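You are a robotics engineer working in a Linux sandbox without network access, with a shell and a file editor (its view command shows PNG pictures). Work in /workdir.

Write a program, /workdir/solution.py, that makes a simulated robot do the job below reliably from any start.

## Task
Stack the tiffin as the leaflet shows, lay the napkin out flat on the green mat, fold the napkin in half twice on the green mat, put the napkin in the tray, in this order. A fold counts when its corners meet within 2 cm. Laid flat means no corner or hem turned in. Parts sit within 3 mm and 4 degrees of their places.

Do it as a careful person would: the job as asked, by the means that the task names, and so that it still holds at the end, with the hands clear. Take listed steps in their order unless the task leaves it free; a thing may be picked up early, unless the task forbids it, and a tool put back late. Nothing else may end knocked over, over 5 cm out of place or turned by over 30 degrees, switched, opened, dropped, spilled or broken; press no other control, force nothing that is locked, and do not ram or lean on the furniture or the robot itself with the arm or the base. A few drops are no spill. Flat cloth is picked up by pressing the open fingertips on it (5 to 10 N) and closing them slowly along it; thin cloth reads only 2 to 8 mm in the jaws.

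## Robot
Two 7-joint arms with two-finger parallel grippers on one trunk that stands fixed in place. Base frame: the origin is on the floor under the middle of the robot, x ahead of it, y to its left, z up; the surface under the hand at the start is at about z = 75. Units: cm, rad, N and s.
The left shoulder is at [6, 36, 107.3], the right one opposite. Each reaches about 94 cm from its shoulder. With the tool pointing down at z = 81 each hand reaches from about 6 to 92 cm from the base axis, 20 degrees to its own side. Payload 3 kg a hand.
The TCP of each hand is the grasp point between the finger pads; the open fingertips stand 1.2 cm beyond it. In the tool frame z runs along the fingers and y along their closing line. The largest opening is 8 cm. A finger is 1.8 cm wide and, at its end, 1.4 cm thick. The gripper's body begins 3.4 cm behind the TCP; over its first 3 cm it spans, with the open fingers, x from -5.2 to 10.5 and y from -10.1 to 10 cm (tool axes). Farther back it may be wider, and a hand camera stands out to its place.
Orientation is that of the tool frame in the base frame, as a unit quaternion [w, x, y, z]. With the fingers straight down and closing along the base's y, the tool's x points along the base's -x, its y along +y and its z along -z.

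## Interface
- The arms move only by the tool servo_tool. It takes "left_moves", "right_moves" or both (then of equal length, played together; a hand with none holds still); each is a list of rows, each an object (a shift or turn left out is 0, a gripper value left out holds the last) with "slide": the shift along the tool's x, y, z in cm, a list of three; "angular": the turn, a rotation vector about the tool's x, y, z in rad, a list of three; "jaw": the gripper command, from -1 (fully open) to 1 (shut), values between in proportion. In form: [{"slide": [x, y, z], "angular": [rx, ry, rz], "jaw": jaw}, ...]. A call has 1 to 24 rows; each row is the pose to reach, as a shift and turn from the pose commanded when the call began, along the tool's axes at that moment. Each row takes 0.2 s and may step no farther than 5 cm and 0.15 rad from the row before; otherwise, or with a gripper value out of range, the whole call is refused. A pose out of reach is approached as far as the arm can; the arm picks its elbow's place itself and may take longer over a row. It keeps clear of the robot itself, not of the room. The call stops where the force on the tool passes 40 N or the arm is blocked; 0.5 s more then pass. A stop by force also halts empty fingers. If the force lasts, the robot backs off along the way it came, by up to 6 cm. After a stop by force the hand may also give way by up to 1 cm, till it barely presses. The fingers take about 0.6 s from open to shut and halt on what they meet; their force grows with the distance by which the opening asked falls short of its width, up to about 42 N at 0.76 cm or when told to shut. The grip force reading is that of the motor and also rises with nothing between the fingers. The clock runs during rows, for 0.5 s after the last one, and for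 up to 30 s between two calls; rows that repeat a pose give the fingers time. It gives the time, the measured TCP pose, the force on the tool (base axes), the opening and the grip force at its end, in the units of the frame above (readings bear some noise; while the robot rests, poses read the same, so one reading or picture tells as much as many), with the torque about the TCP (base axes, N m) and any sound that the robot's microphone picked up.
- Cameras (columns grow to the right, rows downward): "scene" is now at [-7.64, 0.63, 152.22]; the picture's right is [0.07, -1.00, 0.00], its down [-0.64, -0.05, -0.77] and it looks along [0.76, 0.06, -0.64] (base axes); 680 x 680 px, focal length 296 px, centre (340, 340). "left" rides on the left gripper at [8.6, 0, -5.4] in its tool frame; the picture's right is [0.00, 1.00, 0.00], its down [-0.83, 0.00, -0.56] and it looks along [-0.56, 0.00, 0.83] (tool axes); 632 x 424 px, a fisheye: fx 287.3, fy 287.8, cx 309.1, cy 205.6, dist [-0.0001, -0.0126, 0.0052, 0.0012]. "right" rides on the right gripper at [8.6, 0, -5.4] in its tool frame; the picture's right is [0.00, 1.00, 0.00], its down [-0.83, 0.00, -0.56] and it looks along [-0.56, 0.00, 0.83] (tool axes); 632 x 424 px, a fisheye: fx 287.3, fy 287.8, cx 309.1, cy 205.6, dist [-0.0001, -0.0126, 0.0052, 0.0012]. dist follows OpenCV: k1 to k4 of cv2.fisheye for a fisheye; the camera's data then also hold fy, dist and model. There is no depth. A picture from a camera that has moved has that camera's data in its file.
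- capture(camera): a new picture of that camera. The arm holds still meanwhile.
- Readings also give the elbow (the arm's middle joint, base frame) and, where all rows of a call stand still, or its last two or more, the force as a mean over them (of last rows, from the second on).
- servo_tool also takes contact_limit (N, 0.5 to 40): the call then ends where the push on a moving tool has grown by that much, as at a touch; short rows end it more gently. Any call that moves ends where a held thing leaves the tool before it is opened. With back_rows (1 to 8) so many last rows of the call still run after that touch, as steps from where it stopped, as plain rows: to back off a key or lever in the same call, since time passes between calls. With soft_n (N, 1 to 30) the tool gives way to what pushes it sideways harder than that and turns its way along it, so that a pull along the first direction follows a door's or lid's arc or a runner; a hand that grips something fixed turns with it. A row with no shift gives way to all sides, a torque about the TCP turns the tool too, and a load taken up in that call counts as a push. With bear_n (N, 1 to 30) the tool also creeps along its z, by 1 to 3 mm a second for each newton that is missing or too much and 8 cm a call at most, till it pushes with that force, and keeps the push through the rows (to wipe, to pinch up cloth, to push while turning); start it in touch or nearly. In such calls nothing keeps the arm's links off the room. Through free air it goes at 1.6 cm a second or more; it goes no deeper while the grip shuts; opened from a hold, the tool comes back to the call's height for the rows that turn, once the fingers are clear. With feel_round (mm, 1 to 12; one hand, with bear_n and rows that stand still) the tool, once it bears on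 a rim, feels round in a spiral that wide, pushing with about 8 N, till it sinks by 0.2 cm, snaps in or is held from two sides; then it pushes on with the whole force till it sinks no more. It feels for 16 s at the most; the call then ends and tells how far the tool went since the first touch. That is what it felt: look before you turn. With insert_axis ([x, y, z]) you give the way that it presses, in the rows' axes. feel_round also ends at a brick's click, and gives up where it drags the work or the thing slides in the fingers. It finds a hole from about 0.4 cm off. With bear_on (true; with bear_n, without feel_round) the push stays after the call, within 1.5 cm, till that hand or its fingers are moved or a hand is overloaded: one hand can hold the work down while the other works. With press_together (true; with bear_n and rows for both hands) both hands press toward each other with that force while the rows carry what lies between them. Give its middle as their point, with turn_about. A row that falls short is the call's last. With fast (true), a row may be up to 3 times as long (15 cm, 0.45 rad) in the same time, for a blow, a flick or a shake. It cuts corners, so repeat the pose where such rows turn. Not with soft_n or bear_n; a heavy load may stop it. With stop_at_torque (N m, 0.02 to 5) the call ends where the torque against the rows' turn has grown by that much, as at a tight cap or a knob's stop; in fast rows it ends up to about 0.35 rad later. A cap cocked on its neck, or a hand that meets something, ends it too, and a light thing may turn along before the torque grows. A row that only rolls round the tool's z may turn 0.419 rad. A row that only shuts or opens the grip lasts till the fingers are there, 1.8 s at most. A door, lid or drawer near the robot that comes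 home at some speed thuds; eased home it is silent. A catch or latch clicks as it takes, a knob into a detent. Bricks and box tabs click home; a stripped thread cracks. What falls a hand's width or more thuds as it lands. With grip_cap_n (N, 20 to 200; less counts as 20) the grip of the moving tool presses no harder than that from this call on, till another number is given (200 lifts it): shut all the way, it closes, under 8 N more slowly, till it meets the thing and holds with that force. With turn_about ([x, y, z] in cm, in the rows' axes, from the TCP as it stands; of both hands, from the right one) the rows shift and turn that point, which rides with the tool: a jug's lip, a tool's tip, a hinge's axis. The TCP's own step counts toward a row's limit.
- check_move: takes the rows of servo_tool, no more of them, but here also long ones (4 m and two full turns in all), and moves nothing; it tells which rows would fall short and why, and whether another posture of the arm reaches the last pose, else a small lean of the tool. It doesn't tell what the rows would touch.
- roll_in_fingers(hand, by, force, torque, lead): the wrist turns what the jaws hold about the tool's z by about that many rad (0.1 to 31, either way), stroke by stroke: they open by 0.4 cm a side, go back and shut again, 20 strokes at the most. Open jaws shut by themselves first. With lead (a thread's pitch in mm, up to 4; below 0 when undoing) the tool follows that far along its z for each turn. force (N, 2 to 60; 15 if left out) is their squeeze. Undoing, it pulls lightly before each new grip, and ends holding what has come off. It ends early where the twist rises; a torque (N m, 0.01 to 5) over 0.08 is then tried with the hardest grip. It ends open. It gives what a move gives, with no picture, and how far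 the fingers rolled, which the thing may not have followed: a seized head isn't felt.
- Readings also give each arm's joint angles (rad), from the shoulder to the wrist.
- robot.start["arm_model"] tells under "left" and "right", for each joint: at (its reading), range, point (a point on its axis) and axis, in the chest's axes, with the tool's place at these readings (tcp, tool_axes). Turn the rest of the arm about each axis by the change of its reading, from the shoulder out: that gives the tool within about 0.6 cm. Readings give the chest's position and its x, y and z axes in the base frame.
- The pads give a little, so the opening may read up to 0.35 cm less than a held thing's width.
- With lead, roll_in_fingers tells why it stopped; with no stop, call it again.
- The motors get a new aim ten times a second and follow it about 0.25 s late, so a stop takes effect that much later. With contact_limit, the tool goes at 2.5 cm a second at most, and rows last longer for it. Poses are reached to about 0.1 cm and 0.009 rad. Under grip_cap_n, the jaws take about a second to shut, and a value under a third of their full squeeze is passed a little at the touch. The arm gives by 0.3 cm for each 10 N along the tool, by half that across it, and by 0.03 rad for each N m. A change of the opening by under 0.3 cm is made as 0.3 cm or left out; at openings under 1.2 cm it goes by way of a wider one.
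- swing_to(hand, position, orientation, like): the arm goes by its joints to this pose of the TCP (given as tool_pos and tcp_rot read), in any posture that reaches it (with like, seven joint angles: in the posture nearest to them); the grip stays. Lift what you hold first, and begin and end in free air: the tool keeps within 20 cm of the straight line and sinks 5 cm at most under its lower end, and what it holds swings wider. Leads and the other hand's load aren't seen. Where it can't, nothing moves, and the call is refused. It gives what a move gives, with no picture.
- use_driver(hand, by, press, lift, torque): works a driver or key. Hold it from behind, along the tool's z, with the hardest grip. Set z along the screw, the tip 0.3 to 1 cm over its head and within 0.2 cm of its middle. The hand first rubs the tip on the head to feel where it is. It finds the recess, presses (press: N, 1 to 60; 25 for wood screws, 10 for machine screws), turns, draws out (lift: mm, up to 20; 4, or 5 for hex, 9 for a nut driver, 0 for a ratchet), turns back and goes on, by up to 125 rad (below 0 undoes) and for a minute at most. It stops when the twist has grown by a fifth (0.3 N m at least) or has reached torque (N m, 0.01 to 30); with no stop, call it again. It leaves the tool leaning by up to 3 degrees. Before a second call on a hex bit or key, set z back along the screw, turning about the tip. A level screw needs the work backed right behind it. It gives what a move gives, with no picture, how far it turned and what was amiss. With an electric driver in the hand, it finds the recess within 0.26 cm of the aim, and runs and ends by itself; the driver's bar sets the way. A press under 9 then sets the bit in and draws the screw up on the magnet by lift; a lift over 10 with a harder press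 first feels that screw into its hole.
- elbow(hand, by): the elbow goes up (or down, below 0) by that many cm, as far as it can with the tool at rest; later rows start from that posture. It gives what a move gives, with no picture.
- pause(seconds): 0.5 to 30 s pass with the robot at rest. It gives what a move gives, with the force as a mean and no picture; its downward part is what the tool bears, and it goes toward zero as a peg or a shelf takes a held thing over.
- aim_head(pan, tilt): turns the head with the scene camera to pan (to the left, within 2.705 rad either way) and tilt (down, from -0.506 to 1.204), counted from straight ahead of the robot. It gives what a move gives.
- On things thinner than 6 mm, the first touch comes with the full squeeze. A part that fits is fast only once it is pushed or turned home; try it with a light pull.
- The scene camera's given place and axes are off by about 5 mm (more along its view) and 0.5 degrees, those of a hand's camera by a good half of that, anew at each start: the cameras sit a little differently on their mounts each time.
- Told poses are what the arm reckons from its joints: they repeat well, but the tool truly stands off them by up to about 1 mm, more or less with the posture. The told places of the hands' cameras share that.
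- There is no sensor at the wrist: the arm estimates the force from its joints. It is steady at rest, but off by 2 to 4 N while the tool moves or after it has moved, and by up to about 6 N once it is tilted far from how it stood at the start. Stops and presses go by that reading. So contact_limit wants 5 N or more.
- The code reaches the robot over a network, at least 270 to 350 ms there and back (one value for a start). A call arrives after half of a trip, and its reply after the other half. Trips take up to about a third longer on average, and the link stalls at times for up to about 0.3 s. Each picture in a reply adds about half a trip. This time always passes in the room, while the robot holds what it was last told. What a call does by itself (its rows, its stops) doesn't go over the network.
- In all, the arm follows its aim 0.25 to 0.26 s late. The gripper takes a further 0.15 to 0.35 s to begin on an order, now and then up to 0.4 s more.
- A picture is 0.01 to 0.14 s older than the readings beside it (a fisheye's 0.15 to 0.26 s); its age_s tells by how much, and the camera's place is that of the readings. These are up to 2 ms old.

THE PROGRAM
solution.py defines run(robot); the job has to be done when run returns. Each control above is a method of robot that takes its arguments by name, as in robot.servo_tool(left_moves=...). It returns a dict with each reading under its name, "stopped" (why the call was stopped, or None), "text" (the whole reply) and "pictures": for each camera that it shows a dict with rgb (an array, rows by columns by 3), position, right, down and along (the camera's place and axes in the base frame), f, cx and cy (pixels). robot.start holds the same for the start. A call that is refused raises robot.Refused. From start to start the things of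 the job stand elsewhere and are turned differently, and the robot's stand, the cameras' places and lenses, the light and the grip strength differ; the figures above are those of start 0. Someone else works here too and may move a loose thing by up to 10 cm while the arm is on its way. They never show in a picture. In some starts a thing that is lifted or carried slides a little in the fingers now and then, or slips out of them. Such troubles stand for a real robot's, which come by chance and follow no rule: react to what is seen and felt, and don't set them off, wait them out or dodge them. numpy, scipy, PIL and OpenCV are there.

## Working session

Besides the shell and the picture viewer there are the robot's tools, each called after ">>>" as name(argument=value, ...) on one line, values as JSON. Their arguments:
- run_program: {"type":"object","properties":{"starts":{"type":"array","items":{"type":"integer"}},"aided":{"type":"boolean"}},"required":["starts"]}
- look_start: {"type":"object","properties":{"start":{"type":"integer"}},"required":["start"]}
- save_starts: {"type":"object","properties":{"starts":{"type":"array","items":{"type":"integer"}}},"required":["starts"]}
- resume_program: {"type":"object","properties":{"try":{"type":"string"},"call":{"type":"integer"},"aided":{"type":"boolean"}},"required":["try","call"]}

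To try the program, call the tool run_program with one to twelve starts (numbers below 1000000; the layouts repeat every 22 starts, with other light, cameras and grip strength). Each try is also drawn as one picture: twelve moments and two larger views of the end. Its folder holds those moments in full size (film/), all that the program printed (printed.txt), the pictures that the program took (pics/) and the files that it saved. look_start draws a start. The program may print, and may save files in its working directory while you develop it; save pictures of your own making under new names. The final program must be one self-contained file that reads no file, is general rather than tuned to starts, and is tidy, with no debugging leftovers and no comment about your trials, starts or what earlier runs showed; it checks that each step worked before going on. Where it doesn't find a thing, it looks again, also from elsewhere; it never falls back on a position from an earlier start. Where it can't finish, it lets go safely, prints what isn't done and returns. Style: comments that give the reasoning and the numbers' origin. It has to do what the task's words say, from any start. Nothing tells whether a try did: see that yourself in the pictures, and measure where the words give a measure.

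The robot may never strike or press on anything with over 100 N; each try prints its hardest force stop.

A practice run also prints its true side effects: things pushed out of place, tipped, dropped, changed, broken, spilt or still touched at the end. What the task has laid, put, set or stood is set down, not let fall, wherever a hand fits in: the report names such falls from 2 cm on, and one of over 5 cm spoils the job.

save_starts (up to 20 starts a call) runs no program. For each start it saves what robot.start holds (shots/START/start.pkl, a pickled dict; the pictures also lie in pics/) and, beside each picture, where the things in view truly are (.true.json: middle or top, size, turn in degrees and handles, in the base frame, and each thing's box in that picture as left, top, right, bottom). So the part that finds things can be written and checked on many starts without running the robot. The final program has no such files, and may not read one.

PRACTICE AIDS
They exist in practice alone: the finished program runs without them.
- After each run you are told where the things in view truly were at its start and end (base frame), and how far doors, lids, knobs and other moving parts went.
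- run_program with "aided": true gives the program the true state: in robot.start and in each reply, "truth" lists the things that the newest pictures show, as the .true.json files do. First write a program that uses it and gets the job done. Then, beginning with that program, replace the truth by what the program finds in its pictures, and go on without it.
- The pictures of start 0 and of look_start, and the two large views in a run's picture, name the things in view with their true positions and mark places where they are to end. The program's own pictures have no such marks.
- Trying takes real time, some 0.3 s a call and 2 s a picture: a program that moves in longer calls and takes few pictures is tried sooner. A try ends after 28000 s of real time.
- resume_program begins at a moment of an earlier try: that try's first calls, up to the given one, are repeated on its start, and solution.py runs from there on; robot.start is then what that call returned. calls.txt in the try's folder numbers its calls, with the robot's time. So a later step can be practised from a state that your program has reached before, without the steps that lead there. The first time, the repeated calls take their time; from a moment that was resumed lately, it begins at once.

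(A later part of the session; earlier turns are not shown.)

```bash
cd /workdir; cat src/h_napkin.py
```

```text
# ---------------------------------------------------------------- the napkin

class Napkin:
    """Lays the napkin flat, folds it twice and puts it in the tray. What goes wrong is begun anew."""

    def __init__(self, cell):
        self.cell, self.arms, self.fingers = cell, cell.arms, Fingers(cell)
        self.mat = cell.mat[:2]
        self.near_edge = self.mat[0] - cell.mat[3] / 2
        # The napkin's line on the mat, which leaves the hands room beside the tiffin.
        self.lane = self.mat[1] - 1.4
        self.place = None
        self.tray = None
        self.stripes = None             # where the stripes run, counted from the napkin's middle
        self.open_corner = self.mat     # where the napkin's corners were last meant to meet

    def finish(self):
        self.find_tray()
        for _ in range(8):
            flat = self.spread()
            strip = self.fold_across(flat)
            quarter = strip and self.fold_along(strip)
            if quarter and self.put_in_tray(quarter):
                return
            self.fingers.put_down()
        raise GiveUp('the napkin does not stay folded')

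    # ------------------------------------------------------------ looking

    def nearer(self, xy):
        return 'left' if xy[1] > 5 else 'right'

    def find_tray(self, hands=HANDS):
        places = ([self.tray[0]] if self.tray else []) + [self.mat + (-9, y) for y in (-33, -45, -22, 33)]
        for place in places:
            hand = self.nearer(place) if len(hands) > 1 else hands[0]
            self.tray = find_tray(self.cell.look(hand, place, 32, back=6), place)
            if self.tray is not None:
                rim = box_points((-10.2, 10.2), (-10.2, 10.2), (TRAY_RIM, TRAY_RIM), (15, 15, 1))
                rim = rim[np.abs(rim[:, :2]).max(1) > 10]
                self.cell.obstacles['tray'] = turned(rim, self.tray[1]) + lifted(self.tray[0], 0.0)
                return
        raise GiveUp('the tray is not to be seen')

    def look(self, z=CLOTH):
        """A sight of the whole napkin: where it was last, else anywhere on the table."""
        places = [self.place] * (self.place is not None) \
            + [self.mat + shift for shift in ((14, -34), (0, 0), (-22, 0), (-12, -36), (10, 34), (-22, 30))]
        for place in places:
            hand = self.nearer(place)
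            for turn in (0.0, 0.7, -0.7):
                sight = Sight(self.cell.look(hand, place, 32, turn - 0.7 * azimuth(hand, place), 7), place, z)
                if not sight.found:
                    break
                if sight.whole and dist(sight.centre, place) < 9:
                    self.place = sight.centre
                    return sight
                place = sight.centre
        raise GiveUp('the napkin is not to be seen')

    # ------------------------------------------------------------ laying it flat

    def spread(self):
        """Works on the napkin till it lies flat on the mat, and gives its square."""
        turned_over = False
        for _ in range(14):
            sight = self.look()
            _, turn, size = bounding_box(sight.border)
            folded = sight.area > 0.8 * size.prod() and size.min() < 17.0
            wide = sight.area > 0.52 * NAPKIN ** 2 and not folded
            if wide:
                square = Square(sight)
                if turned_over and square.fit > 0.75 and square.gaps.max() < 7.0 and self.on_mat(square, 1.5):
                    sight, square = self.smooth(sight, square)
                if self.is_flat(square) and self.on_mat(square, 0.5):
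                    return square
            turned_over = wide and self.turn_over(sight)
            unfolded = folded and size[1] > 24.0 and abs(turn) < 0.3 and self.unfold(Quad(sight.border))
            if not (turned_over or unfolded):
                self.open_up(sight, folded)
            self.fingers.put_down()
        raise GiveUp('the napkin does not come to lie flat')

    def take_corner(self, sight, folded):
        """Takes the best corner in reach: by its looks, by how far it sticks out and how near it is. Gives the hand, or None.

        Of a folded napkin it pinches only the top layer, by its open corner.
        """
        def order(tip):
            if folded:
                return dist(tip.place, self.open_corner)
            return 0.02 * tip.place[0] - tip.likeness - 0.04 * dist(tip.place, sight.centre)

        for hand, tip in itertools.product(('right', 'left'), sorted(sight.tips(), key=order)):
            pin, z = (tip.place - tip.out * 8.5, CLOTH + 0.4) if folded else (tip.place - tip.out * 4.5, CLOTH)
            plan = self.fingers.stance([hand], tip.out, lambda stance: [by_pad(stance, pin, z, tip.out, w) for w in (5.4, 0.0)], 5.4)
            if plan:
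                print('tip', hand, tip, folded)
                taken = self.fingers.gather({hand: by_pad(plan[1], pin, z, tip.out, 5.4)}, 5.4, {hand: tip.out * (folded - 1)})
                return hand if taken else None
        raise GiveUp('the napkin is out of reach')

    def trail(self):
        """Hangs the napkin from the right hand and trails it out from the mat towards that arm's shoulder."""
        arms, y = self.arms, max(self.mat[1] - 14.0, -16.5)     # farther right the left hand doesn't reach its tail
        end = np.array([max(self.near_edge - 13.0, 6.0 + math.sqrt(max(46.0 ** 2 - (y + 36.0) ** 2, 0.0))), y])
        yaw, way = 0.6, heading(0.6)
        self.place = end + way * 17.0
        here, start = arms.at['right'], within_reach('right', end + way * 34.0, TABLE + 37.0, yaw)
        return arms.go('right', within_reach('right', here[:2], TABLE + 20.0, here[3]),
                       within_reach('right', here[:2] + 0.2 * (start[:2] - here[:2]), start[2], here[3]),
                       start, start, start, step=3.5) \
            and arms.go('right', within_reach('right', end + way * 31.0, TABLE + 27.0, yaw),
                        pose(end + way * 15.0, TABLE + 12.0, yaw), pose(end, TABLE + 3.8, yaw), step=2.5) \
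            and arms.holds('right')

    def look_past(self, hand):
        """A sight of the napkin while the other hand holds it."""
        view = self.place + ((0, 8) if hand == 'left' else (-2, -13))
        return Sight(self.cell.look(hand, view, 31, -0.5 * azimuth(hand, self.place), 7), self.place)

    def take_second(self, hand, sight, tips, top_layer):
        """Takes the first of these corners that there is room at, while the other hand holds on.

        A pad that sweeps in from outside takes all the layers, one that starts on the cloth only the top one.
        """
        holder = self.arms.at[OTHER[hand]]
        print('tips', sight.area, [(dist(t.place, holder[:2]), t.likeness) for t in tips])
        for tip in tips:
            line = unit(tip.place - holder[:2])
            if dist(tip.place, holder[:2]) < 18.5 or not 0.2 < bearing(line * SIDE[hand]) < 2.0:
                continue
            out = across(line) * np.sign(across(line) @ (tip.place - sight.centre))
            edge, back = (edge_in_lane(sight.border, tip.place - line * 2.4, way, 0.5) for way in (out, -out))
            span = np.clip(dist(edge, back) - 1.2, 3.0, 5.4 if top_layer else 4.5)
            opening = span + (-0.4 if top_layer else 0.9)
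            upright = paired(hand, edge - out * span, CLOTH, out, opening)
            away = by_pad(pose((0, 0), 0, upright[3], line * -0.25), edge - out * span, CLOTH, out, opening)
            for p, room in ((upright, 4.5), (away, 3.0)):
                if hands_gap(p, holder) > room and reaches(hand, p) and self.cell.clearance(p, opening) > 0.3:
                    print('second', tip, p, span)
                    # Straight from above, the right hand would meet the left forearm.
                    return self.fingers.gather({hand: p}, opening, {hand: out if top_layer else -out},
                                               line * 7.0 * (hand == 'right'))
        return False

    def open_up(self, sight, folded):
        """Opens a crumpled napkin.

        Trailed by one corner it shows a second, mostly the opposite one. Stretched between these it
        lies down as a triangle, whose apex is a neighbour of both.
        """
        arms = self.arms
        if not (self.take_corner(sight, folded) == 'right' and self.trail()):
            return
        sight = self.look_past('left')
        # The next corner along a hem is about 24 from the fingers.
        tips = sorted(sight.tips(), key=lambda tip: 0.05 * abs(dist(tip.place, arms.at['right'][:2]) - 24.0) - tip.likeness)
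        ends = self.take_second('left', sight, tips, False) and self.lay_by_two(self.mat + (5.5, -3.5), NAPKIN - 4.5)
        if not ends:
            return
        self.release({'right': ends['right']}, 3.0)
        # The left hand holds on, turned and leaning so as to leave room at the apex.
        arms.go('left', shifted(arms.at['left'], AHEAD * 3.0, MAT + 3.0),
                pose(ends['left'] + AHEAD * 3.5, MAT + 3.0, 1.1, heading(1.1) * -0.12), step=1.5)
        sight = self.look_past('right')
        # Of two apexes the left one is the better: no layer lies across its hem, to hang over it afterwards.
        tips = sorted((tip for tip in sight.tips() if tip.out[0] < -0.6 and dist(tip.place, arms.at['left'][:2]) < 27.5),
                      key=lambda tip: -tip.place @ heading(2.6))
        if sight.area < 0.57 * NAPKIN ** 2 and self.take_second('right', sight, tips, True):
            self.release(self.lay_by_two(self.mat + (7.0, -3.5), NAPKIN - 4.5), 4.3)

    def lay_by_two(self, middle, hang, most=30.0):
        """Stretches what the hands hold and lays it towards the leaflet, till they stand either side of `middle`.

        Gives {hand: place}.
        """
        left = np.array([middle[0], self.mat[1] + 10.0])        # the left hand's body then just passes the tiffin
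        span = min(self.fingers.hang_up(left - AHEAD * (hang + 5.0), hang + 3.0, most), 26.0)
        left[1] = min(left[1], middle[1] + span / 2)
        self.place = left - (9.0, 11.5)
        return self.lay_pair({'left': left, 'right': left - LEFT * span}, hang)

    def lay_pair(self, ends, hang, way=AHEAD, run_up=5.0):
        def pose_at(hand, back, height, pitch):
            p = paired(hand, ends[hand] - way * back, MAT + height, way, 0.0, 0.33 * pitch)
            return aloft(hand, p[:2], p[2], p[3]) if height > 18 or height > 8 and stretch(hand, p) > 70 else p

        return ends if self.fingers.lay(lambda *point: {hand: pose_at(hand, *point) for hand in ends}, hang, run_up) else {}

    def release(self, ends, run, way=AHEAD):
        if ends:
            self.fingers.sweep(lambda ahead, height, opening: {
                hand: paired(hand, end + way * ahead, MAT + height, way, opening, 0.35) for hand, end in ends.items()}, run, 3.5)

    def fit_together(self, poses, opening):
        return hands_gap(*poses.values()) > 3.0 and all(
            self.cell.clearance(p, opening) > 0.3 and stretch(hand, p) < 70.5 for hand, p in poses.items())

    def hem_grips(self, sight):
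        """({hand: pose} for taking the near hem at both ends, the left hand's distance from its corner), or None."""
        left, right = (sight.border[np.argmax(sight.border @ (-1, SIDE[hand]))] for hand in HANDS)
        line = unit(left - right)
        out = across(line)
        for inset in (2.2, 3.4, 4.6):       # the left hand may need more room beside the tiffin
            poses = {hand: paired(hand, edge_in_lane(sight.border, spot, out) - out * 4.5, CLOTH, out, 5.4)
                     for hand, spot in zip(HANDS, (left - line * inset, right + line * 2.2))}
            if self.fit_together(poses, 5.4):
                return poses, inset
        return None

    def turn_over(self, sight):
        """Takes the near hem at both ends, lets the napkin hang and lays it on the mat, other side up.

        So the hem that was held ends folded back on top, where a stroke turns it out; laid with the same
        side up, it would be tucked under. False if the hands don't fit.
        """
        span, fingers, grips = 4.5, self.fingers, self.hem_grips(sight)
        if grips is None:
            return False
        poses, inset = grips
        if fingers.gather(poses, span + 0.9, {hand: across(heading(p[3])) * -1 for hand, p in poses.items()}):
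            middle = np.array([self.near_edge + 1.0 + NAPKIN - span, self.lane + (2.2 - inset) / 2])
            ends = self.lay_by_two(middle, NAPKIN - span, NAPKIN - 2.0 - inset)
            self.release(ends, 4.8)
            if ends:
                fingers.open_on(lambda opening: {hand: paired(hand, end + AHEAD * (span - 10.0), CLOTH, AHEAD, opening, SKIM)
                                                 for hand, end in ends.items()}, 0.0, 8.0)
        return True

    def unfold(self, strip):
        """Opens a fold that came out uneven: a pinch takes only the top layer. False if the hands don't fit."""
        poses = self.middle_pinch(strip, 5.2, CLOTH + 0.2)
        if not self.fit_together(poses, 5.2):
            return False
        if self.fingers.gather(poses, 5.2, {hand: np.zeros(2) for hand in HANDS}):
            self.release(self.lay_by_two(self.mat + (6.0, -2.0), 20.0, NAPKIN - 4.4), 1.0)
        return True

    def on_mat(self, shape, leeway):
        offsets = turned(lifted(shape.corners - self.mat, 0.0), -self.cell.mat[2])[:, :2]
        return np.all(np.abs(offsets) < self.cell.mat[3:] / 2 + leeway)

    LIMITS = (1.2, 1.5)
    EASE = -1.2

    def is_flat(self, square):
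        return square.gaps[::14].max() < self.LIMITS[0] and square.gaps.max() < self.LIMITS[1] and square.excess < 1.0 and square.fit > 0.88

    def smooth(self, sight, square):
        """Strokes turned-in corners and hems out, each as long as that helps. Those turned under it can't get at."""
        tried = []
        for _ in range(4):
            print('square', sight.area, square.fit, square.excess, square.gaps.reshape(4, -1).max(1), square.gaps[::14], square.gaps.sum())
            done = []
            for k in np.argsort(-square.gaps)[:np.sum(square.gaps >= 0.9)]:
                foot, gap = square.feet[k], square.gaps[k]
                fresh = all(dist(foot, other) > 7.0 or gap < before - 0.8 for other, before in tried)
                if fresh and len(done) < 5 and all(dist(foot, other) > 7.0 for other, _ in done) and self.stroke_out(square, k):
                    done.append((foot, gap))
            if not done:
                break
            tried += done
            sight = self.look()
            square = Square(sight)
            if self.is_flat(square):
                break
        print('square', sight.area, square.fit, square.excess, square.gaps.reshape(4, -1).max(1), square.gaps[::14], square.gaps.sum())
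        return sight, square

    def stroke_out(self, square, k):
        """Strokes towards the k-th point of the hems, as squarely as there is room for."""
        foot, gap, corner = square.feet[k], square.gaps[k], (k + 2) // 14 % 4
        at_corner = (k + 2) % 14 < 5 and square.gaps[14 * corner] > 0.7 * gap or k % 14 == 0
        if at_corner:
            foot, gap = square.feet[14 * corner], square.gaps[14 * corner]
        if at_corner and corner > 1 and gap < 2.4:
            # What is left at a corner that was held is mostly a ridge: it is rolled back, pressed and drawn out.
            way = unit(square.corners[corner] - square.corners[3 - corner])
            edge = edge_in_lane(square.border, square.on_side(2, abs(corner - 2 - 1.3 / NAPKIN)), way, 0.6)
            print('ease', k, gap, foot, edge)
            return self.fingers.stroke(edge - way * 6.7, way, 4.0, 5.2 + gap, slant=self.EASE)
        out = unit((square.corners[corner] if at_corner else square.on_side(k // 14, 0.5)) - square.centre)
        print('stroke', k, gap, foot, out)
        # A flap reaches as far inside the fold as the hem is missing outside it.
        return any(self.fingers.stroke(foot - out * gap - way * np.clip(8.0 - 2 * gap, 2.4, 7.0), way, 0.0, 8.0, SKIM)
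                   for way in (heading(bearing(out) + aside) for aside in (0.0, 0.35, -0.35, 0.7, -0.7)))

    # ------------------------------------------------------------ folding

    @staticmethod
    def middle_pinch(shape, opening, z):
        """{hand: pose} astride the line between the middles of the left and the right side, 2.3 inside its ends."""
        spots = {'left': shape.on_side(3, 0.5), 'right': shape.on_side(1, 0.5)}
        line = unit(spots['left'] - spots['right'])
        return {hand: paired(hand, spot - line * SIDE[hand] * 2.3 + across(line) * opening / 2, z, -across(line), opening)
                for hand, spot in spots.items()}

    def fold_across(self, flat):
        """Pinches the middle line up at both its ends and lays the hanging halves down together.

        It lays them towards the robot: so the far corners, which have been held and are bent, come on top.
        """
        poses = self.middle_pinch(flat, 3.6, CLOTH)
        span = dist(poses['left'][:2], poses['right'][:2])
        if not self.fingers.gather(poses, 3.6, {hand: np.zeros(2) for hand in HANDS}):
            return None
        x = self.mat[0] - 0.7
        ends = {hand: np.array([x, self.lane + SIDE[hand] * span / 2]) for hand in HANDS}
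        self.place, self.stripes = np.array([x + 5.0, self.lane]), flat.stripes
        if not self.lay_pair(ends, NAPKIN / 2 - 2.6, -AHEAD, 3.3):
            return None
        self.release(ends, 1.0, -AHEAD)
        for y in (-6.8, 6.8):
            self.fingers.dab(np.array([x - 1.5, self.lane + y]), LEFT, 5.4, CLOTH + 0.1, AHEAD * -0.8)
        for last in (False, False, True):
            strip = Strip(self.look(CLOTH + 0.3), self.stripes)
            print('strip', strip.corners.ravel(), strip.lengths, strip.gaps, strip.excess, 'S', strip.fit, strip.shift, strip.tips.ravel())
            # Round the second fold the inner layer has 1.4 less to go, so it should begin half of that to the right.
            miss = -0.7 - strip.shift
            if last or abs(miss) < 0.5:
                break
            print('drag', miss)
            self.fingers.drag(strip.tips[int(miss > 0)] - (2.2, 2.5 * np.sign(miss)), LEFT * miss, CLOTH + 0.2)
        even = strip.lengths[1::2].max() < 14.0 and np.all(np.abs(strip.lengths[::2] - 26.8) < 1.4)
        return strip if even and strip.fit > 0.9 and strip.gaps.max() < 1.3 and strip.excess < 1.1 else None

    def fold_along(self, strip):
        """Turns the left half of the strip over like a page, and strokes out the end that was held."""
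        fingers, arms, span, run = self.fingers, self.arms, 4.7, 5.0

        def lane(inset):
            return strip.on_side(3, inset / strip.lengths[3]), strip.on_side(1, 1 - inset / strip.lengths[1])

        def poses(stance):
            return [by_pad(stance, source, CLOTH, -way, span + 0.9, -0.035), by_pad(stance, target + way * run, MAT + 1.8, way, 4.5, 0.35)]

        for inset in (5.8, 5.0, 4.2):       # the hand may need more room beside the tiffin
            start, end = lane(inset)
            way = unit(end - start)
            source, target = start + way * span, end - way * (span + 0.9)
            hand, stance = fingers.stance(HANDS, way, poses, span + 0.9) or (None, None)
            if hand:
                break
        print('fold_along', hand, stance, inset)
        if hand is None or not fingers.gather({hand: poses(stance)[0]}, span + 0.9, {hand: way}):
            return None
        path = [by_pad(stance, source + (target - source) * share, MAT + height, way, 0.0, 0.33 * pitch)
                for share, height, pitch in ((0.03, 2, 0), (0.25, 7, 0.2), (0.65, 7, 0.8), (0.92, 3.5, 1), (1, 2, 1))]
        if not (arms.go(hand, *path, step=1.5) and arms.holds(hand)):
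            return None
        fingers.sweep(lambda ahead, height, opening: {
            hand: by_pad(stance, target + way * ahead, MAT + 0.4 + height, way, opening, 0.35)}, run)
        self.place, self.open_corner = end - way * 7.0, strip.corners[2]
        for inset in (2.3, 10.0):
            fingers.stroke(lane(inset)[1] - way * 8.3, way, 0.0, 8.0, SKIM, CLOTH + 0.4)
        fingers.dab(end - way * 11.7, across(way), 7.0, CLOTH + 0.4, way * 0.3)
        below = [strip.tips[0], strip.tips[0] - (0.3, strip.shift)]
        for last in (False, True):
            quarter = Quarter(self.look(CLOTH + 0.8), self.stripes, 0.0)
            spread = spatial.distance.pdist([*below, quarter.tip, quarter.open_corner]).max()
            print('quarter', quarter.corners.ravel(), quarter.lengths, quarter.gaps, quarter.excess, 'S', quarter.fit, spread,
                  (np.array([*below, quarter.tip]) - quarter.open_corner).ravel())
            miss = np.mean([*below, quarter.open_corner], 0) - quarter.tip
            if last or np.linalg.norm(miss) < 0.6:
                break
            print('drag', miss)
            fingers.drag(quarter.tip - (2.2, -2.5), miss, CLOTH + 0.5)
        return quarter if quarter.is_even() and spread < 1.8 else None

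    # ------------------------------------------------------------ into the tray

    def carrying_grip(self, quarter, span):
        """(hand, stance, where the inner pad goes, outward direction) for scooping up one of the open sides, or None."""
        for hand, inset, side in itertools.product(('right', 'left'), (4.5, 6.0), (1, 2)):
            out, share = quarter.out[side], inset / quarter.lengths[side]
            pin = quarter.on_side(side, share if side == 2 else 1 - share) - out * span
            plan = self.fingers.stance([hand], out, lambda stance: [by_pad(stance, pin, CLOTH + 0.3, out, span + 0.9, -0.075)], span + 0.9)
            if plan:
                return *plan, pin, out
        return None

    def put_in_tray(self, quarter):
        """Carries the folded napkin by an open side, so that its layers can't part, and lays it in the tray."""
        fingers, arms, span = self.fingers, self.arms, 4.5
        self.find_tray()
        grip = self.carrying_grip(quarter, span)
        print('carry', grip)
        if grip is None:
            return False
        hand, stance, pin, out = grip
        if not fingers.gather({hand: by_pad(stance, pin, CLOTH + 0.3, out, span + 0.9, -0.075)}, span + 0.9, {hand: -out}):
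            return False
        middle, turn = self.tray[0], nearest_turn(self.tray[1] - bearing(out), 0.0, PI / 2)
        way, upright = heading(bearing(out) + turn), pose((0, 0), 0, stance[3] + turn)
        hang = ((pin - quarter.border) @ out).max()
        end = middle + way * ((pin - quarter.centre) @ out) + across(way) * 0.6 * ((pin - quarter.centre) @ across(out))
        path = [by_pad(upright, end - way * back, TRAY_FLOOR + 0.4 + height, way, 0.0, 0.25 * pitch) for back, height, pitch in (
            (hang + 1.2, hang + 5.0, 0.0), (hang + 1.2, hang + 1.0, 0.0), (0.5 * hang + 1.5, 0.8 * hang, 0.4),
            (0.15 * hang + 1.0, 0.45 * hang, 0.8), (0.0, 1.3, 1.0))]
        here = arms.at[hand]
        if not (arms.go(hand, within_reach(hand, here[:2] - out * 2.0, here[2] + 6.0, here[3]),
                        within_reach(hand, here[:2] - out * 6.0, path[0][2], here[3]), step=1.5)
                and arms.go(hand, path[0], path[0], path[0], step=2.5) and arms.holds(hand)):
            return False
        self.place, self.open_corner = middle, middle + heading(turn - PI / 4) * 9.0
        if not (arms.go(hand, *path[1:], step=1.2) and arms.holds(hand)):
            return False
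        arms.jaws([hand], 1.5, 3.0, 3.0, 3.0)
        arms.rise([hand], TABLE + 8, step=1.5)
        fingers.dab(end + way * 1.0, across(way), 5.0, TRAY_FLOOR + 0.6, np.zeros(2))
        self.find_tray()
        laid = Quarter(self.look(TRAY_FLOOR + 1.0), self.stripes, turn)
        print('laid', laid.corners.ravel(), laid.lengths, laid.gaps, laid.excess, 'S', laid.fit, laid.tip - laid.open_corner, self.tray)
        inside = turned(lifted(laid.border - self.tray[0], 0.0), -self.tray[1])[:, :2]
        return laid.is_even() and dist(laid.tip, laid.open_corner) < 1.8 and np.abs(inside).max() < TRAY / 2 - 0.6
```

```bash
cd /workdir; cat src/a_core.py src/d_cell.py src/f_sight.py
```

```text
"""Stack the tiffin, lay the napkin flat on the mat, fold it twice and put it in the tray.

Units are cm, rad and N, in the base frame. A hand's pose is [x, y, z, yaw, tx, ty]: the TCP, the turn
about the vertical (0: closing along y, camera towards the robot) and the lean of the fingers towards
(tx, ty). Yaw is not wrapped, so that a turn always goes the way that the wrist can follow.
"""
import collections
import itertools
import math

import cv2
import numpy as np
from scipy import ndimage, optimize, spatial
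from scipy.spatial.transform import Rotation

PI = math.pi
HANDS = ('left', 'right')
OTHER = {'left': 'right', 'right': 'left'}
SIDE = {'left': 1.0, 'right': -1.0}
SHOULDER = {'left': np.array([6.0, 36.0, 107.3]), 'right': np.array([6.0, -36.0, 107.3])}
TABLE = 75.0    # given with the task
MAT = 75.2      # the mat is 2 mm thick
TIP = 1.35      # the TCP stands this high over a surface when the fingertips touch it


class GiveUp(Exception):
    """A step cannot be finished."""


# ---------------------------------------------------------------- geometry

def unit(v):
    v = np.asarray(v, float)
    return v / (np.linalg.norm(v) + 1e-12)


def heading(angle):
    return np.array([math.cos(angle), math.sin(angle)])


def bearing(v):
    return math.atan2(v[1], v[0])


def across(v):
    """v turned a quarter to the left."""
    return np.array([-v[1], v[0]])


def dist(a, b):
    return float(np.linalg.norm(np.asarray(a, float) - b))


def nearest_turn(angle, to, period=2 * PI):
    return to + (angle - to + period / 2) % period - period / 2


def pose(xy, z, yaw=0.0, lean=(0.0, 0.0)):
    return np.array([xy[0], xy[1], z, yaw, lean[0], lean[1]], float)


def shifted(p, xy=(0.0, 0.0), z=None):
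    """The pose moved sideways by xy and, if given, to the height z."""
    return pose(p[:2] + xy, p[2] if z is None else z, p[3], p[4:])


def tool_axes(p):
    turn = Rotation.from_rotvec([p[5], -p[4], 0.0]) * Rotation.from_rotvec([0.0, 0.0, p[3]])
    return turn.as_matrix() * [-1.0, 1.0, -1.0]


def pose_from(position, quaternion, yaw_near):
    axes = Rotation.from_quat([*quaternion[1:], quaternion[0]]).as_matrix()
    lean = unit(axes[:2, 2]) * math.acos(np.clip(-axes[2, 2], -1, 1))
    upright = Rotation.from_rotvec([-lean[1], lean[0], 0.0]).as_matrix() @ axes
    return pose(position, position[2], nearest_turn(bearing(-upright[:2, 0]), yaw_near), lean)


# ---------------------------------------------------------------- motion

class Arms:
    """Moves the hands through poses in the base frame."""

    def __init__(self, robot):
        self.robot = robot
        self.at = {hand: np.zeros(6) for hand in HANDS}
        self.shut = {hand: False for hand in HANDS}
        self.note(robot.start)

    def note(self, reply):
        self.reply = reply
        for hand in HANDS:
            self.at[hand] = pose_from(reply[hand + '_tool_pos'], reply[hand + '_tcp_rot'], self.at[hand][3])
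        return reply

    def width(self, hand):
        return self.reply[hand + '_gripper_width']

    def holds(self, hand):
        """Shut on nothing the jaws read 0; cloth or a tin's wall keeps them 1.5 mm or more apart."""
        return self.shut[hand] and self.width(hand) > 0.05

    def play(self, rows, **options):
        """Plays {hand: [(pose, opening or None), ...]}. False if a call was stopped."""
        lead_in = self.between([self.at[hand] for hand in rows], [path[0][0] for path in rows.values()], 4.6)[:-1]
        rows = {hand: [(poses[i], None) for poses in lead_in] + list(rows[hand]) for i, hand in enumerate(rows)}
        base = dict(self.at)
        for first in range(0, len(next(iter(rows.values()))), 24):
            moves = {}
            for hand, path in rows.items():
                axes = tool_axes(base[hand])
                moves[hand + '_moves'] = part = []
                for p, opening in path[first:first + 24]:
                    part.append({'slide': (axes.T @ (p[:3] - base[hand][:3])).tolist(),
                                 'angular': Rotation.from_matrix(axes.T @ tool_axes(p)).as_rotvec().tolist()})
                    if opening is not None:
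                        part[-1]['jaw'] = float(np.clip(1 - opening / 4, -1, 1))
                        self.shut[hand] = opening == 0
                base[hand] = self.at[hand] = p
            if self.note(self.robot.servo_tool(**moves, **options))['stopped']:
                return False
        return True

    @staticmethod
    def between(start, end, step):
        """The hands' poses on the way from start to end, in steps that a row can take."""
        start, change = np.array(start), np.array(end) - start
        shift = np.linalg.norm(change[:, :3], axis=1).max()
        turn = (np.abs(change[:, 3]) + np.linalg.norm(change[:, 4:], axis=1)).max()
        count = max(1, math.ceil(shift / step - 1e-6), math.ceil(turn / 0.14 - 1e-6))
        return [start + change * k / count for k in range(1, count + 1)]

    def move(self, ways, step=4.5, opening=None, **options):
        """Takes the hands through {hand: [pose, ...]}, in rows of up to `step` cm. True if they got there.

        The hands pass their n-th poses together. The last row is drawn out, so that the arm has
        settled when the call ends and its reading can stand for the commanded pose.
        """
        points = [np.array([self.at[hand] for hand in ways])]
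        for leg in range(max(len(way) for way in ways.values())):
            points += self.between(points[-1], [way[min(leg, len(way) - 1)] for way in ways.values()], step)
        last = points[-1] - points[-2]
        if np.abs(last[:, :3]).max() > 1.0 or np.abs(last[:, 3:]).max() > 0.04:
            points[-1:] = [points[-1] - last * rest for rest in (0.4, 0.1, 0.0)]
        return self.play({hand: [(p[i], opening) for p in points[1:]] for i, hand in enumerate(ways)}, **options) \
            and all(dist(self.at[hand][:3], way[-1][:3]) < 2.0 for hand, way in ways.items())

    def go(self, hand, *way, **options):
        return self.move({hand: way}, **options)

    def rise(self, hands, z, **options):
        return self.move({hand: [shifted(self.at[hand], z=max(z, self.at[hand][2]))] for hand in hands}, **options)

    def touch(self, hands, z):
        """Lowers the hands to z at most, 1.5 cm a second, till they meet something. True if they did."""
        return not self.move({hand: [shifted(self.at[hand], z=z)] for hand in hands}, step=0.3, contact_limit=5)

    def jaws(self, hands, *openings, **options):
        return self.play({hand: [(self.at[hand], opening) for opening in openings] for hand in hands}, **options)


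# ---------------------------------------------------------------- the robot at its table

OVER = 97.0     # a hand at this height clears the stacked tiffin (90.5), even with a tin (4.6) hanging from it


def hand_boxes(opening):
    """Middles and half sizes of boxes round the fingers, knuckles, body, camera and wrist (tool frame)."""
    y = opening / 2
    spans = np.array([((-1.0, 1.0), (-y - 1.5, y + 1.5), (-1.0, 1.2)),
                      ((-1.3, 1.3), (-y - 3.6, y + 3.6), (-3.4, -1.0)),
                      ((-5.2, 5.2), (-10.1, 10.1), (-13.0, -3.4)),
                      ((5.2, 10.5), (-3.5, 3.5), (-10.0, -3.4)),
                      ((-6.0, 6.0), (-6.0, 6.0), (-30.0, -13.0))])
    return spans.mean(2), np.ptp(spans, axis=2) / 2


def gap_to(points, p, opening):
    """The least distance from the points to a hand in this pose."""
    middles, halves = hand_boxes(opening)
    beyond = np.abs(((points - p[:3]) @ tool_axes(p))[:, None] - middles) - halves
    return np.linalg.norm(np.maximum(beyond, 0.0), axis=-1).min()


def hands_gap(p, q):
    """The distance between hands in these poses. The robot asks for 3."""
    points = np.concatenate([middle + half * box_points(*[(-1, 1)] * 3, count=(5, 9, 3)) for middle, half in zip(*hand_boxes(8))])
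    return gap_to(q[:3] + points @ tool_axes(q).T, p, 8)


def reaches(hand, p):
    """The arm is not quite straight, and its last joint (-3.65 to 2.08 on the left) is off its stops."""
    return stretch(hand, p) < 70.5 and -3.3 < SIDE[hand] * (p[3] - azimuth(hand, p)) < 1.85


class Cell:
    """Takes pictures, knows what stands where, and keeps the hands clear of it."""

    def __init__(self, robot):
        self.arms = Arms(robot)
        self.mounts = {hand: np.zeros(6) for hand in HANDS}
        self.mat = None
        self.obstacles = {}

    def picture(self, hand):
        data = self.arms.robot.capture(camera=hand)['pictures'][hand]
        return Picture(data, self.arms.at[hand], self.arms.width(hand), self.mounts[hand])

    def clearance(self, p, opening, ignore=()):
        """The least distance from a hand in this pose to the known things, and from its body to the table."""
        points = np.concatenate([points for name, points in self.obstacles.items() if name not in ignore])
        (middles, halves), up = hand_boxes(opening), tool_axes(p)[2]
        return min(gap_to(points, p, opening), p[2] + (middles @ up - halves @ np.abs(up))[2:].min() - TABLE)

    @staticmethod
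    def parked(hand):
        """Nearer than 55 to the shoulder, the upper arm would stand upright and could turn over."""
        return pose((56.0, 66.0 * SIDE[hand]), 102.0)

    def out_of_the_way(self, hand):
        return dist(self.arms.at[hand][:3], self.parked(hand)[:3]) < 2

    def twisted(self, hand):
        """Whether the shoulder or the wrist has turned over, and would soon run into a stop."""
        joints = self.arms.reply[hand + '_joint angles']
        return abs(joints[2]) > 1.3 or abs(joints[4]) > 1.5 or joints[5] < 0

    def park(self, hand):
        """Takes the hand out to its side, where it is swung back if it is twisted."""
        arms, goal = self.arms, self.parked(hand)
        if not self.out_of_the_way(hand) and not self.fly({hand: goal}) and arms.at[hand][2] < OVER - 1:
            # What blocks the way up is the other arm.
            arms.go(hand, shifted(arms.at[hand], (-4.0, 7.0 * SIDE[hand]), max(arms.at[hand][2], TABLE + 9)))
            self.fly({hand: goal})
        clear = arms.at[hand][2] > OVER - 1 and arms.at[hand][0] < 70       # a swing strays by up to 20 and sinks by 5
        if clear and (self.twisted(hand) or not self.out_of_the_way(hand)):
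            print('SWING', hand, arms.reply[hand + '_joint angles'])
            arms.at[hand] = goal
            arms.note(arms.robot.swing_to(hand=hand, position=goal[:3].tolist(), orientation=[0, 0, 1, 0],
                                          like=[azimuth(hand, goal), 0.2, 0, 2.0, 0, 1.0, azimuth(hand, goal)]))

    def fly(self, goals, **options):
        """Takes the hands up, across and down to {hand: pose}."""
        arms = self.arms
        if 'opening' in options and min(arms.at[hand][2] for hand in goals) < TABLE + 8:
            arms.rise(goals, TABLE + 9)     # the fingers move only clear of things
        return arms.move({hand: [shifted(p, z=max(p[2], OVER)) for p in (arms.at[hand], goal)] + [goal]
                          for hand, goal in goals.items()}, **options)

    def travel(self, hand, goal, **options):
        """Takes one hand to the goal. The other gets out of the way first, unless it holds something."""
        if self.twisted(hand) and not self.arms.holds(hand):
            self.park(hand)
        if not self.arms.holds(OTHER[hand]):
            self.park(OTHER[hand])
        return self.fly({hand: goal}, **options)

    def look(self, hand, target, height=30.0, turn=0.0, back=9.0):
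        self.travel(hand, view_pose(hand, np.asarray(target, float), height, turn, back), opening=8)
        return self.picture(hand)

    def survey(self):
        """Finds the mat and, by its edges seen from several sides, how the hands' cameras are mounted."""
        for hand, y in (('left', 8), ('right', -25), ('left', 40), ('right', 0)):
            mat = rough_mat(self.look(hand, (64, y), 38, back=14))
            if mat is None:
                continue
            views = {hand: self.mat_views(hand, mat) for hand in (hand, OTHER[hand])}
            self.mat, self.mounts, quality = calibrate(views, mat)
            if quality > 0.7:
                break
        else:
            raise GiveUp('the green mat is not to be seen')
        # The leaflet stands right behind the mat, is up to 4 cm wider on a side and leans back 0.6 cm a cm.
        leaflet = box_points((0, 0), (-23, 23), (0, 27), count=(1, 24, 14))
        leaflet[:, 0] = self.mat[3] / 2 + 0.4 + 0.6 * leaflet[:, 2]
        self.obstacles['leaflet'] = turned(leaflet, self.mat[2]) + lifted(self.mat[:2], TABLE)

    def mat_views(self, hand, mat):
        """Two views from above and two from close by: only near and far together tell a shift from a turn."""
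        pictures = [self.look(hand, mat[:2], turn=turn) for turn in (-SIDE[hand], SIDE[hand])]
        near_edge = mat[:2] - heading(mat[2]) * (mat[3] / 2 - 1)
        for turn in (0.8, -0.8):
            low = pose(near_edge, MAT + 5, mat[2] + turn)
            if len(pictures) == 2:
                self.travel(hand, low)
            else:
                self.arms.go(hand, low)
            pictures.append(self.picture(hand))
        return pictures


# ---------------------------------------------------------------- seeing the napkin and the tray

NAPKIN = 27.2       # its side, measured lying flat
PITCH = 2.92        # nine pale stripes, 0.9 wide, run each way this far apart
MARGINS = (1.45, 2.4)       # from the outer stripes' middles to the hems
TRAY = 21.0         # the tray's side, with walls 0.6 thick and 2.8 high round a floor 0.5 thick
TRAY_RIM, TRAY_FLOOR = TABLE + 2.8, TABLE + 0.5


def redness(rgb):
    """About 0.45 on the napkin's checks, and near 0 or below on steel, wood, food and the mat in any light."""
    r, g, b = np.moveaxis(rgb + 6.0, -1, 0)
    return (r - g) / (r + g) - (g - b) / (g + b)


def disc(radius):
    return cv2.getStructuringElement(cv2.MORPH_ELLIPSE, (2 * round(radius) + 1,) * 2)


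def edge_in_lane(border, through, out, width=0.9):
    """The farthest point along `out` that the border reaches within a lane through the given point."""
    offsets = border - through
    aside = np.abs(offsets @ across(out))
    return through + out * (offsets[aside <= max(width, aside.min())] @ out).max()


Tip = collections.namedtuple('Tip', 'place out likeness')


class Sight:
    """The napkin's outline as a picture shows it from above."""

    def __init__(self, picture, centre, z=MAT + 0.15):
        self.plan = plan = Plan(centre, 32.0, 0.125)
        seen = picture.sees(plan.at(z))
        self.red = cv2.GaussianBlur(redness(picture.colours(plan.at(z))) * seen, (0, 0), 0.8)
        checks = self.red[self.red > 0.15]
        level = 0.45 * np.percentile(checks, 75) if len(checks) > 300 else 1.0
        # The pale stripes between the checks are 0.9 wide.
        mask = cv2.morphologyEx((self.red > level).astype(np.uint8), cv2.MORPH_OPEN, disc(1))
        mask = cv2.morphologyEx(mask, cv2.MORPH_CLOSE, disc(1.0 / plan.cell))
        self.border, self.area = plan.outline(mask)
        self.found = self.area > 40
        if self.found:
            self.centre = self.border.mean(0)
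            self.whole = plan.read(cv2.erode(seen.astype(np.uint8), disc(4), borderValue=0), self.border).min() > 0.5

    def tips(self):
        """The points that stick out of the outline, as Tip(place, outward direction, likeness to a true corner)."""
        if not self.found:
            return []
        steps = np.linalg.norm(np.diff(self.border, axis=0), axis=1)
        run = np.r_[0.0, np.cumsum(steps)]
        ring = np.stack([np.interp(np.arange(0, run[-1], 0.2), run, xy) for xy in self.border.T], 1)
        chords = [np.roll(ring, shift, 0) - ring for shift in (-17, 17)]       # 3.4 cm to either side
        bend = np.array([(bearing(behind) - bearing(ahead)) % (2 * PI) for ahead, behind in zip(*chords)])
        tips = []
        for k in np.flatnonzero((bend == ndimage.minimum_filter1d(bend, 21, mode='wrap')) & (bend < 2.4)):
            edges = [np.roll(ring, -k, 0)[way * np.arange(4, 20)] for way in (1, -1)]
            ways = np.array([unit(edge[8:].mean(0) - edge[:8].mean(0)) for edge in edges])
            likeness = 0.0
            if abs(ways[0] @ ways[1]) < 0.6:
                vertex = np.linalg.solve([across(way) for way in ways],
                                         [across(way) @ edge.mean(0) for way, edge in zip(ways, edges)])
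                likeness = self.likeness(vertex, ways) if dist(vertex, ring[k]) < 1.2 else 0.0
            tips.append(Tip(ring[k], -unit(chords[0][k] / np.linalg.norm(chords[0][k]) + unit(chords[1][k])), likeness))
        return tips

    def likeness(self, vertex, ways):
        """How well the checks between two edges match those at a corner (a correlation).

        The stripes are 0.9 wide and 2.92 apart, and the first is centred 1.45 or 2.4 inside a hem.
        A fold's edge seldom runs along the stripes, and more seldom at such a distance.
        """
        steps = np.arange(0.4, 4.6, 0.2)
        patch = self.plan.read(self.red, vertex + steps[:, None, None] * ways[0] + steps[:, None] * ways[1])
        bands = [np.clip(2.5 * np.abs(nearest_turn(steps - first, 0, 2.92)) - 0.6, 0, 1)
                 for first in (1.25, 1.45, 1.65, 2.2, 2.4, 2.6)]
        return max(np.corrcoef(patch.ravel(), np.outer(a, b).ravel())[0, 1] for a in bands for b in bands)


def quadratic(xy):
    x, y = np.moveaxis(xy / 14.0, -1, 0)
    return np.stack([np.ones_like(x), x, y, x * x, x * y, y * y], -1)


class Weave:
    """Reads from the stripes where each point of the cloth on top lies.

    Its coordinates run along the stripes, about as `axes` point, and have pale stripes at whole pitches.
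    """

    def __init__(self, sight, axes=np.eye(2)):
        self.origin, self.border, self.plan = sight.centre, sight.border, sight.plan
        self.inside = cv2.fillPoly(np.zeros(sight.red.shape, np.uint8),
                                   [np.round((sight.border - sight.plan.origin) / sight.plan.cell)[:, ::-1].astype(np.int32)], 1)
        depth = (cv2.distanceTransform(self.inside, cv2.DIST_L2, 5) * sight.plan.cell)[::2, ::2]
        xy, red, cell = sight.plan.xy[::2, ::2] - self.origin, sight.red[::2, ::2], 2 * sight.plan.cell
        body = depth > 0.4
        pale = (red[body].mean() - red) * body
        spectrum = np.abs(np.fft.fft2(pale * depth, (512, 512)))
        waves = np.stack(np.meshgrid(*[2 * PI * np.fft.fftfreq(512, cell)] * 2, indexing='ij'), -1)
        spectrum[np.abs(np.linalg.norm(waves, axis=-1) * PITCH / (2 * PI) - 1) > 0.15] = 0
        first = waves.reshape(-1, 2)[spectrum.argmax()]
        second = waves.reshape(-1, 2)[(spectrum * (np.abs(waves @ first) < 0.5 * first @ first)).argmax()]
        self.points, self.model, self.follows = xy[body], np.zeros((6, 2)), True
        for k, wave in enumerate(sorted((first, second), key=lambda wave: -abs(wave @ axes[0]))):
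            wave = wave * np.sign(wave @ axes[k])
            beat = ndimage.gaussian_filter(pale * np.exp(-1j * xy @ wave), 1.5 / cell)[body]
            phase, miss = self.follow(self.points, beat)
            phase[1:3] += wave * 14.0
            self.model[:, k] = phase * PITCH / (2 * PI)
            self.follows &= np.abs(miss) < 0.7
        self.fit = self.follows.mean()

    @staticmethod
    def follow(points, beat):
        """The stripes' phase as a quadratic, grown from the middle outwards; and what it misses by."""
        terms, radius = quadratic(points), np.linalg.norm(points, axis=1)
        model = np.r_[np.angle(beat[radius < 3].sum()), np.zeros(5)]
        stiffness = np.diag([0, 0.01, 0.01, 0.3, 0.3, 0.3]) * np.abs(beat).mean() * 50
        for reach in np.repeat([4, 6, 8, 10, 12, 15, 20], 3):
            miss = np.angle(beat * np.exp(-1j * terms @ model))
            weights = np.abs(beat) * np.exp(-(miss / 0.7) ** 2) * (radius < reach)
            model += np.linalg.solve(terms.T * weights @ terms + stiffness + 1e-9 * np.eye(6), terms.T @ (weights * miss) - stiffness @ model)
        return model, miss

    def at(self, xy):
        return quadratic(np.asarray(xy) - self.origin) @ self.model

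    def place(self, uv):
        back = np.linalg.lstsq(quadratic(quadratic(self.points) @ self.model), self.points, rcond=None)[0]
        return self.origin + quadratic(np.asarray(uv, float)) @ back

    def count_from(self, stripes, xy, uv):
        """Makes the coordinates those of the whole napkin, with pale stripes at `stripes` and about `uv` at xy."""
        self.model[0] += stripes + PITCH * np.round((uv - stripes - self.at(xy)) / PITCH)
        return self


class Square(Weave):
    """Where the hems of a mostly open napkin would lie with nothing turned in. Coordinates count from its middle.

    Side 0 faces the robot, then come the right, the far and the left side; side k runs from corner k to k + 1.
    """

    RING = np.array([(-1, 1), (-1, -1), (1, -1), (1, 1)]) * NAPKIN / 2

    def __init__(self, sight):
        super().__init__(sight)
        # Where the stripes break off short of the outline, that is a flap's fold and no hem.
        trust = 0.3 + self.follows[spatial.cKDTree(self.points).query(self.border - self.origin)[1]] \
            + 0.2 * (self.border[:, 0] < self.origin[0])
        self.stripes = np.array([-self.first_hem(run, trust) - NAPKIN / 2 for run in self.at(self.border).T])
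        self.model[0] += self.stripes
        self.excess = np.abs(self.at(self.border)).max() - NAPKIN / 2
        self.corners = self.place(self.RING)
        self.centre = self.corners.mean(0)
        self.hems = np.concatenate([self.on_side(k, np.arange(14)[:, None] / 14) for k in range(4)])
        self.feet = self.border[np.linalg.norm(self.hems[:, None] - self.border, axis=-1).argmin(1)]
        self.gaps = np.linalg.norm(self.hems - self.feet, axis=1) * (self.plan.read(self.inside, self.hems) < 0.5)

    @staticmethod
    def first_hem(run, weights):
        """Of the places that the stripes allow for the hems, that which most of the outline keeps to."""
        def merit(low):
            beyond = np.abs(run - low - NAPKIN / 2) - NAPKIN / 2
            return weights @ (np.exp(-(beyond / 0.45) ** 2) - 2.0 * (beyond > 0.8))

        return max((PITCH * n - margin for n in range(-9, 1) for margin in MARGINS), key=merit)

    def on_side(self, k, share):
        return self.place(self.RING[k] + (self.RING[(k + 1) % 4] - self.RING[k]) * share)


class Quad:
    """Four straight sides fitted to an outline.

    Side 0 faces the robot, then come the right, the far and the left side; side k runs from corner k to k + 1.
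    """

    def __init__(self, border):
        self.border = border
        centre, turn, size = bounding_box(border)
        self.out, reach = [], []
        for k in range(4):
            out = heading(turn + PI + k * PI / 2)
            lanes = np.linspace(-0.35, 0.35, 15) * size[(k + 1) % 2]
            edge = np.array([edge_in_lane(border, centre + across(out) * lane, out, 0.3) for lane in lanes])
            slopes = [(b - a) @ out / ((b - a) @ across(out)) for a, b in itertools.combinations(edge, 2)]
            self.out.append(unit(out - across(out) * np.clip(np.median(slopes), -0.4, 0.4)))
            reach.append(np.median(edge @ self.out[k]))
        self.corners = np.array([np.linalg.solve([self.out[k - 1], self.out[k]], [reach[k - 1], reach[k]])
                                 for k in range(4)])
        self.centre = self.corners.mean(0)
        self.lengths = np.linalg.norm(np.roll(self.corners, -1, 0) - self.corners, axis=1)
        self.gaps = np.linalg.norm(border - self.corners[:, None], axis=-1).min(1)      # corners turned in
        self.excess = (border @ np.transpose(self.out) - reach).max()                   # flaps sticking out

    def on_side(self, k, share):
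        return self.corners[k] + (self.corners[(k + 1) % 4] - self.corners[k]) * share


class Strip(Quad):
    """The napkin folded once, with its far half on top."""

    def __init__(self, sight, stripes):
        super().__init__(sight.border)
        top = Weave(sight).count_from(stripes, self.centre, np.array([NAPKIN / 4, 0.0]))
        self.fit, self.tips = top.fit, top.place(Square.RING[2:])       # the top's right and left corner
        # How far the top lies to the left of the bottom shows in how far that sticks out on either side.
        u, v = top.at(self.border).T
        near_hem = np.abs(u - NAPKIN / 2 + 2.0) < 1.5
        self.shift = -sum(np.median(v[near_hem & (v * side > 0)]) for side in (1, -1))


class Quarter(Quad):
    """The napkin folded twice. Unturned, its open corner is the far right one, and its near left quarter is on top."""

    def __init__(self, sight, stripes, turn):
        super().__init__(sight.border)
        folded, *_, self.open_corner = sorted(self.corners, key=lambda corner: corner @ heading(turn - PI / 4))
        # The folds are round, so the outline's corner there is about 0.9 from the napkin's middle lines.
        top = Weave(sight, -np.array([heading(turn), across(heading(turn))])).count_from(stripes, folded, np.array([-0.8, 1.0]))
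        self.fit, self.tip = top.fit, top.place(Square.RING[0])

    def is_even(self):
        return 11.8 < self.lengths.min() and self.lengths.max() < 14.3 and self.gaps.max() < 1.2 and self.excess < 0.9 and self.fit > 0.85


def find_tray(picture, centre):
    """(middle, turn) of the tray, the one large orange-brown square on the table; or None."""
    plan = Plan(centre, 32.0, 0.2)
    rgb = cv2.GaussianBlur(picture.colours(plan.at(TRAY_RIM)), (0, 0), 1.0) + 6.0
    wood = (rgb[..., 0] > 1.4 * rgb[..., 2]) & (rgb[..., 0] > 1.1 * rgb[..., 1]) & (redness(rgb) < 0.15)
    border, area = plan.outline(ndimage.binary_opening(wood & picture.sees(plan.at(TRAY_RIM)), iterations=2))
    if area < 100:
        return None
    middle, turn, size = bounding_box(border)
    return (middle, turn) if np.abs(size - TRAY).max() < 1.8 else None
```

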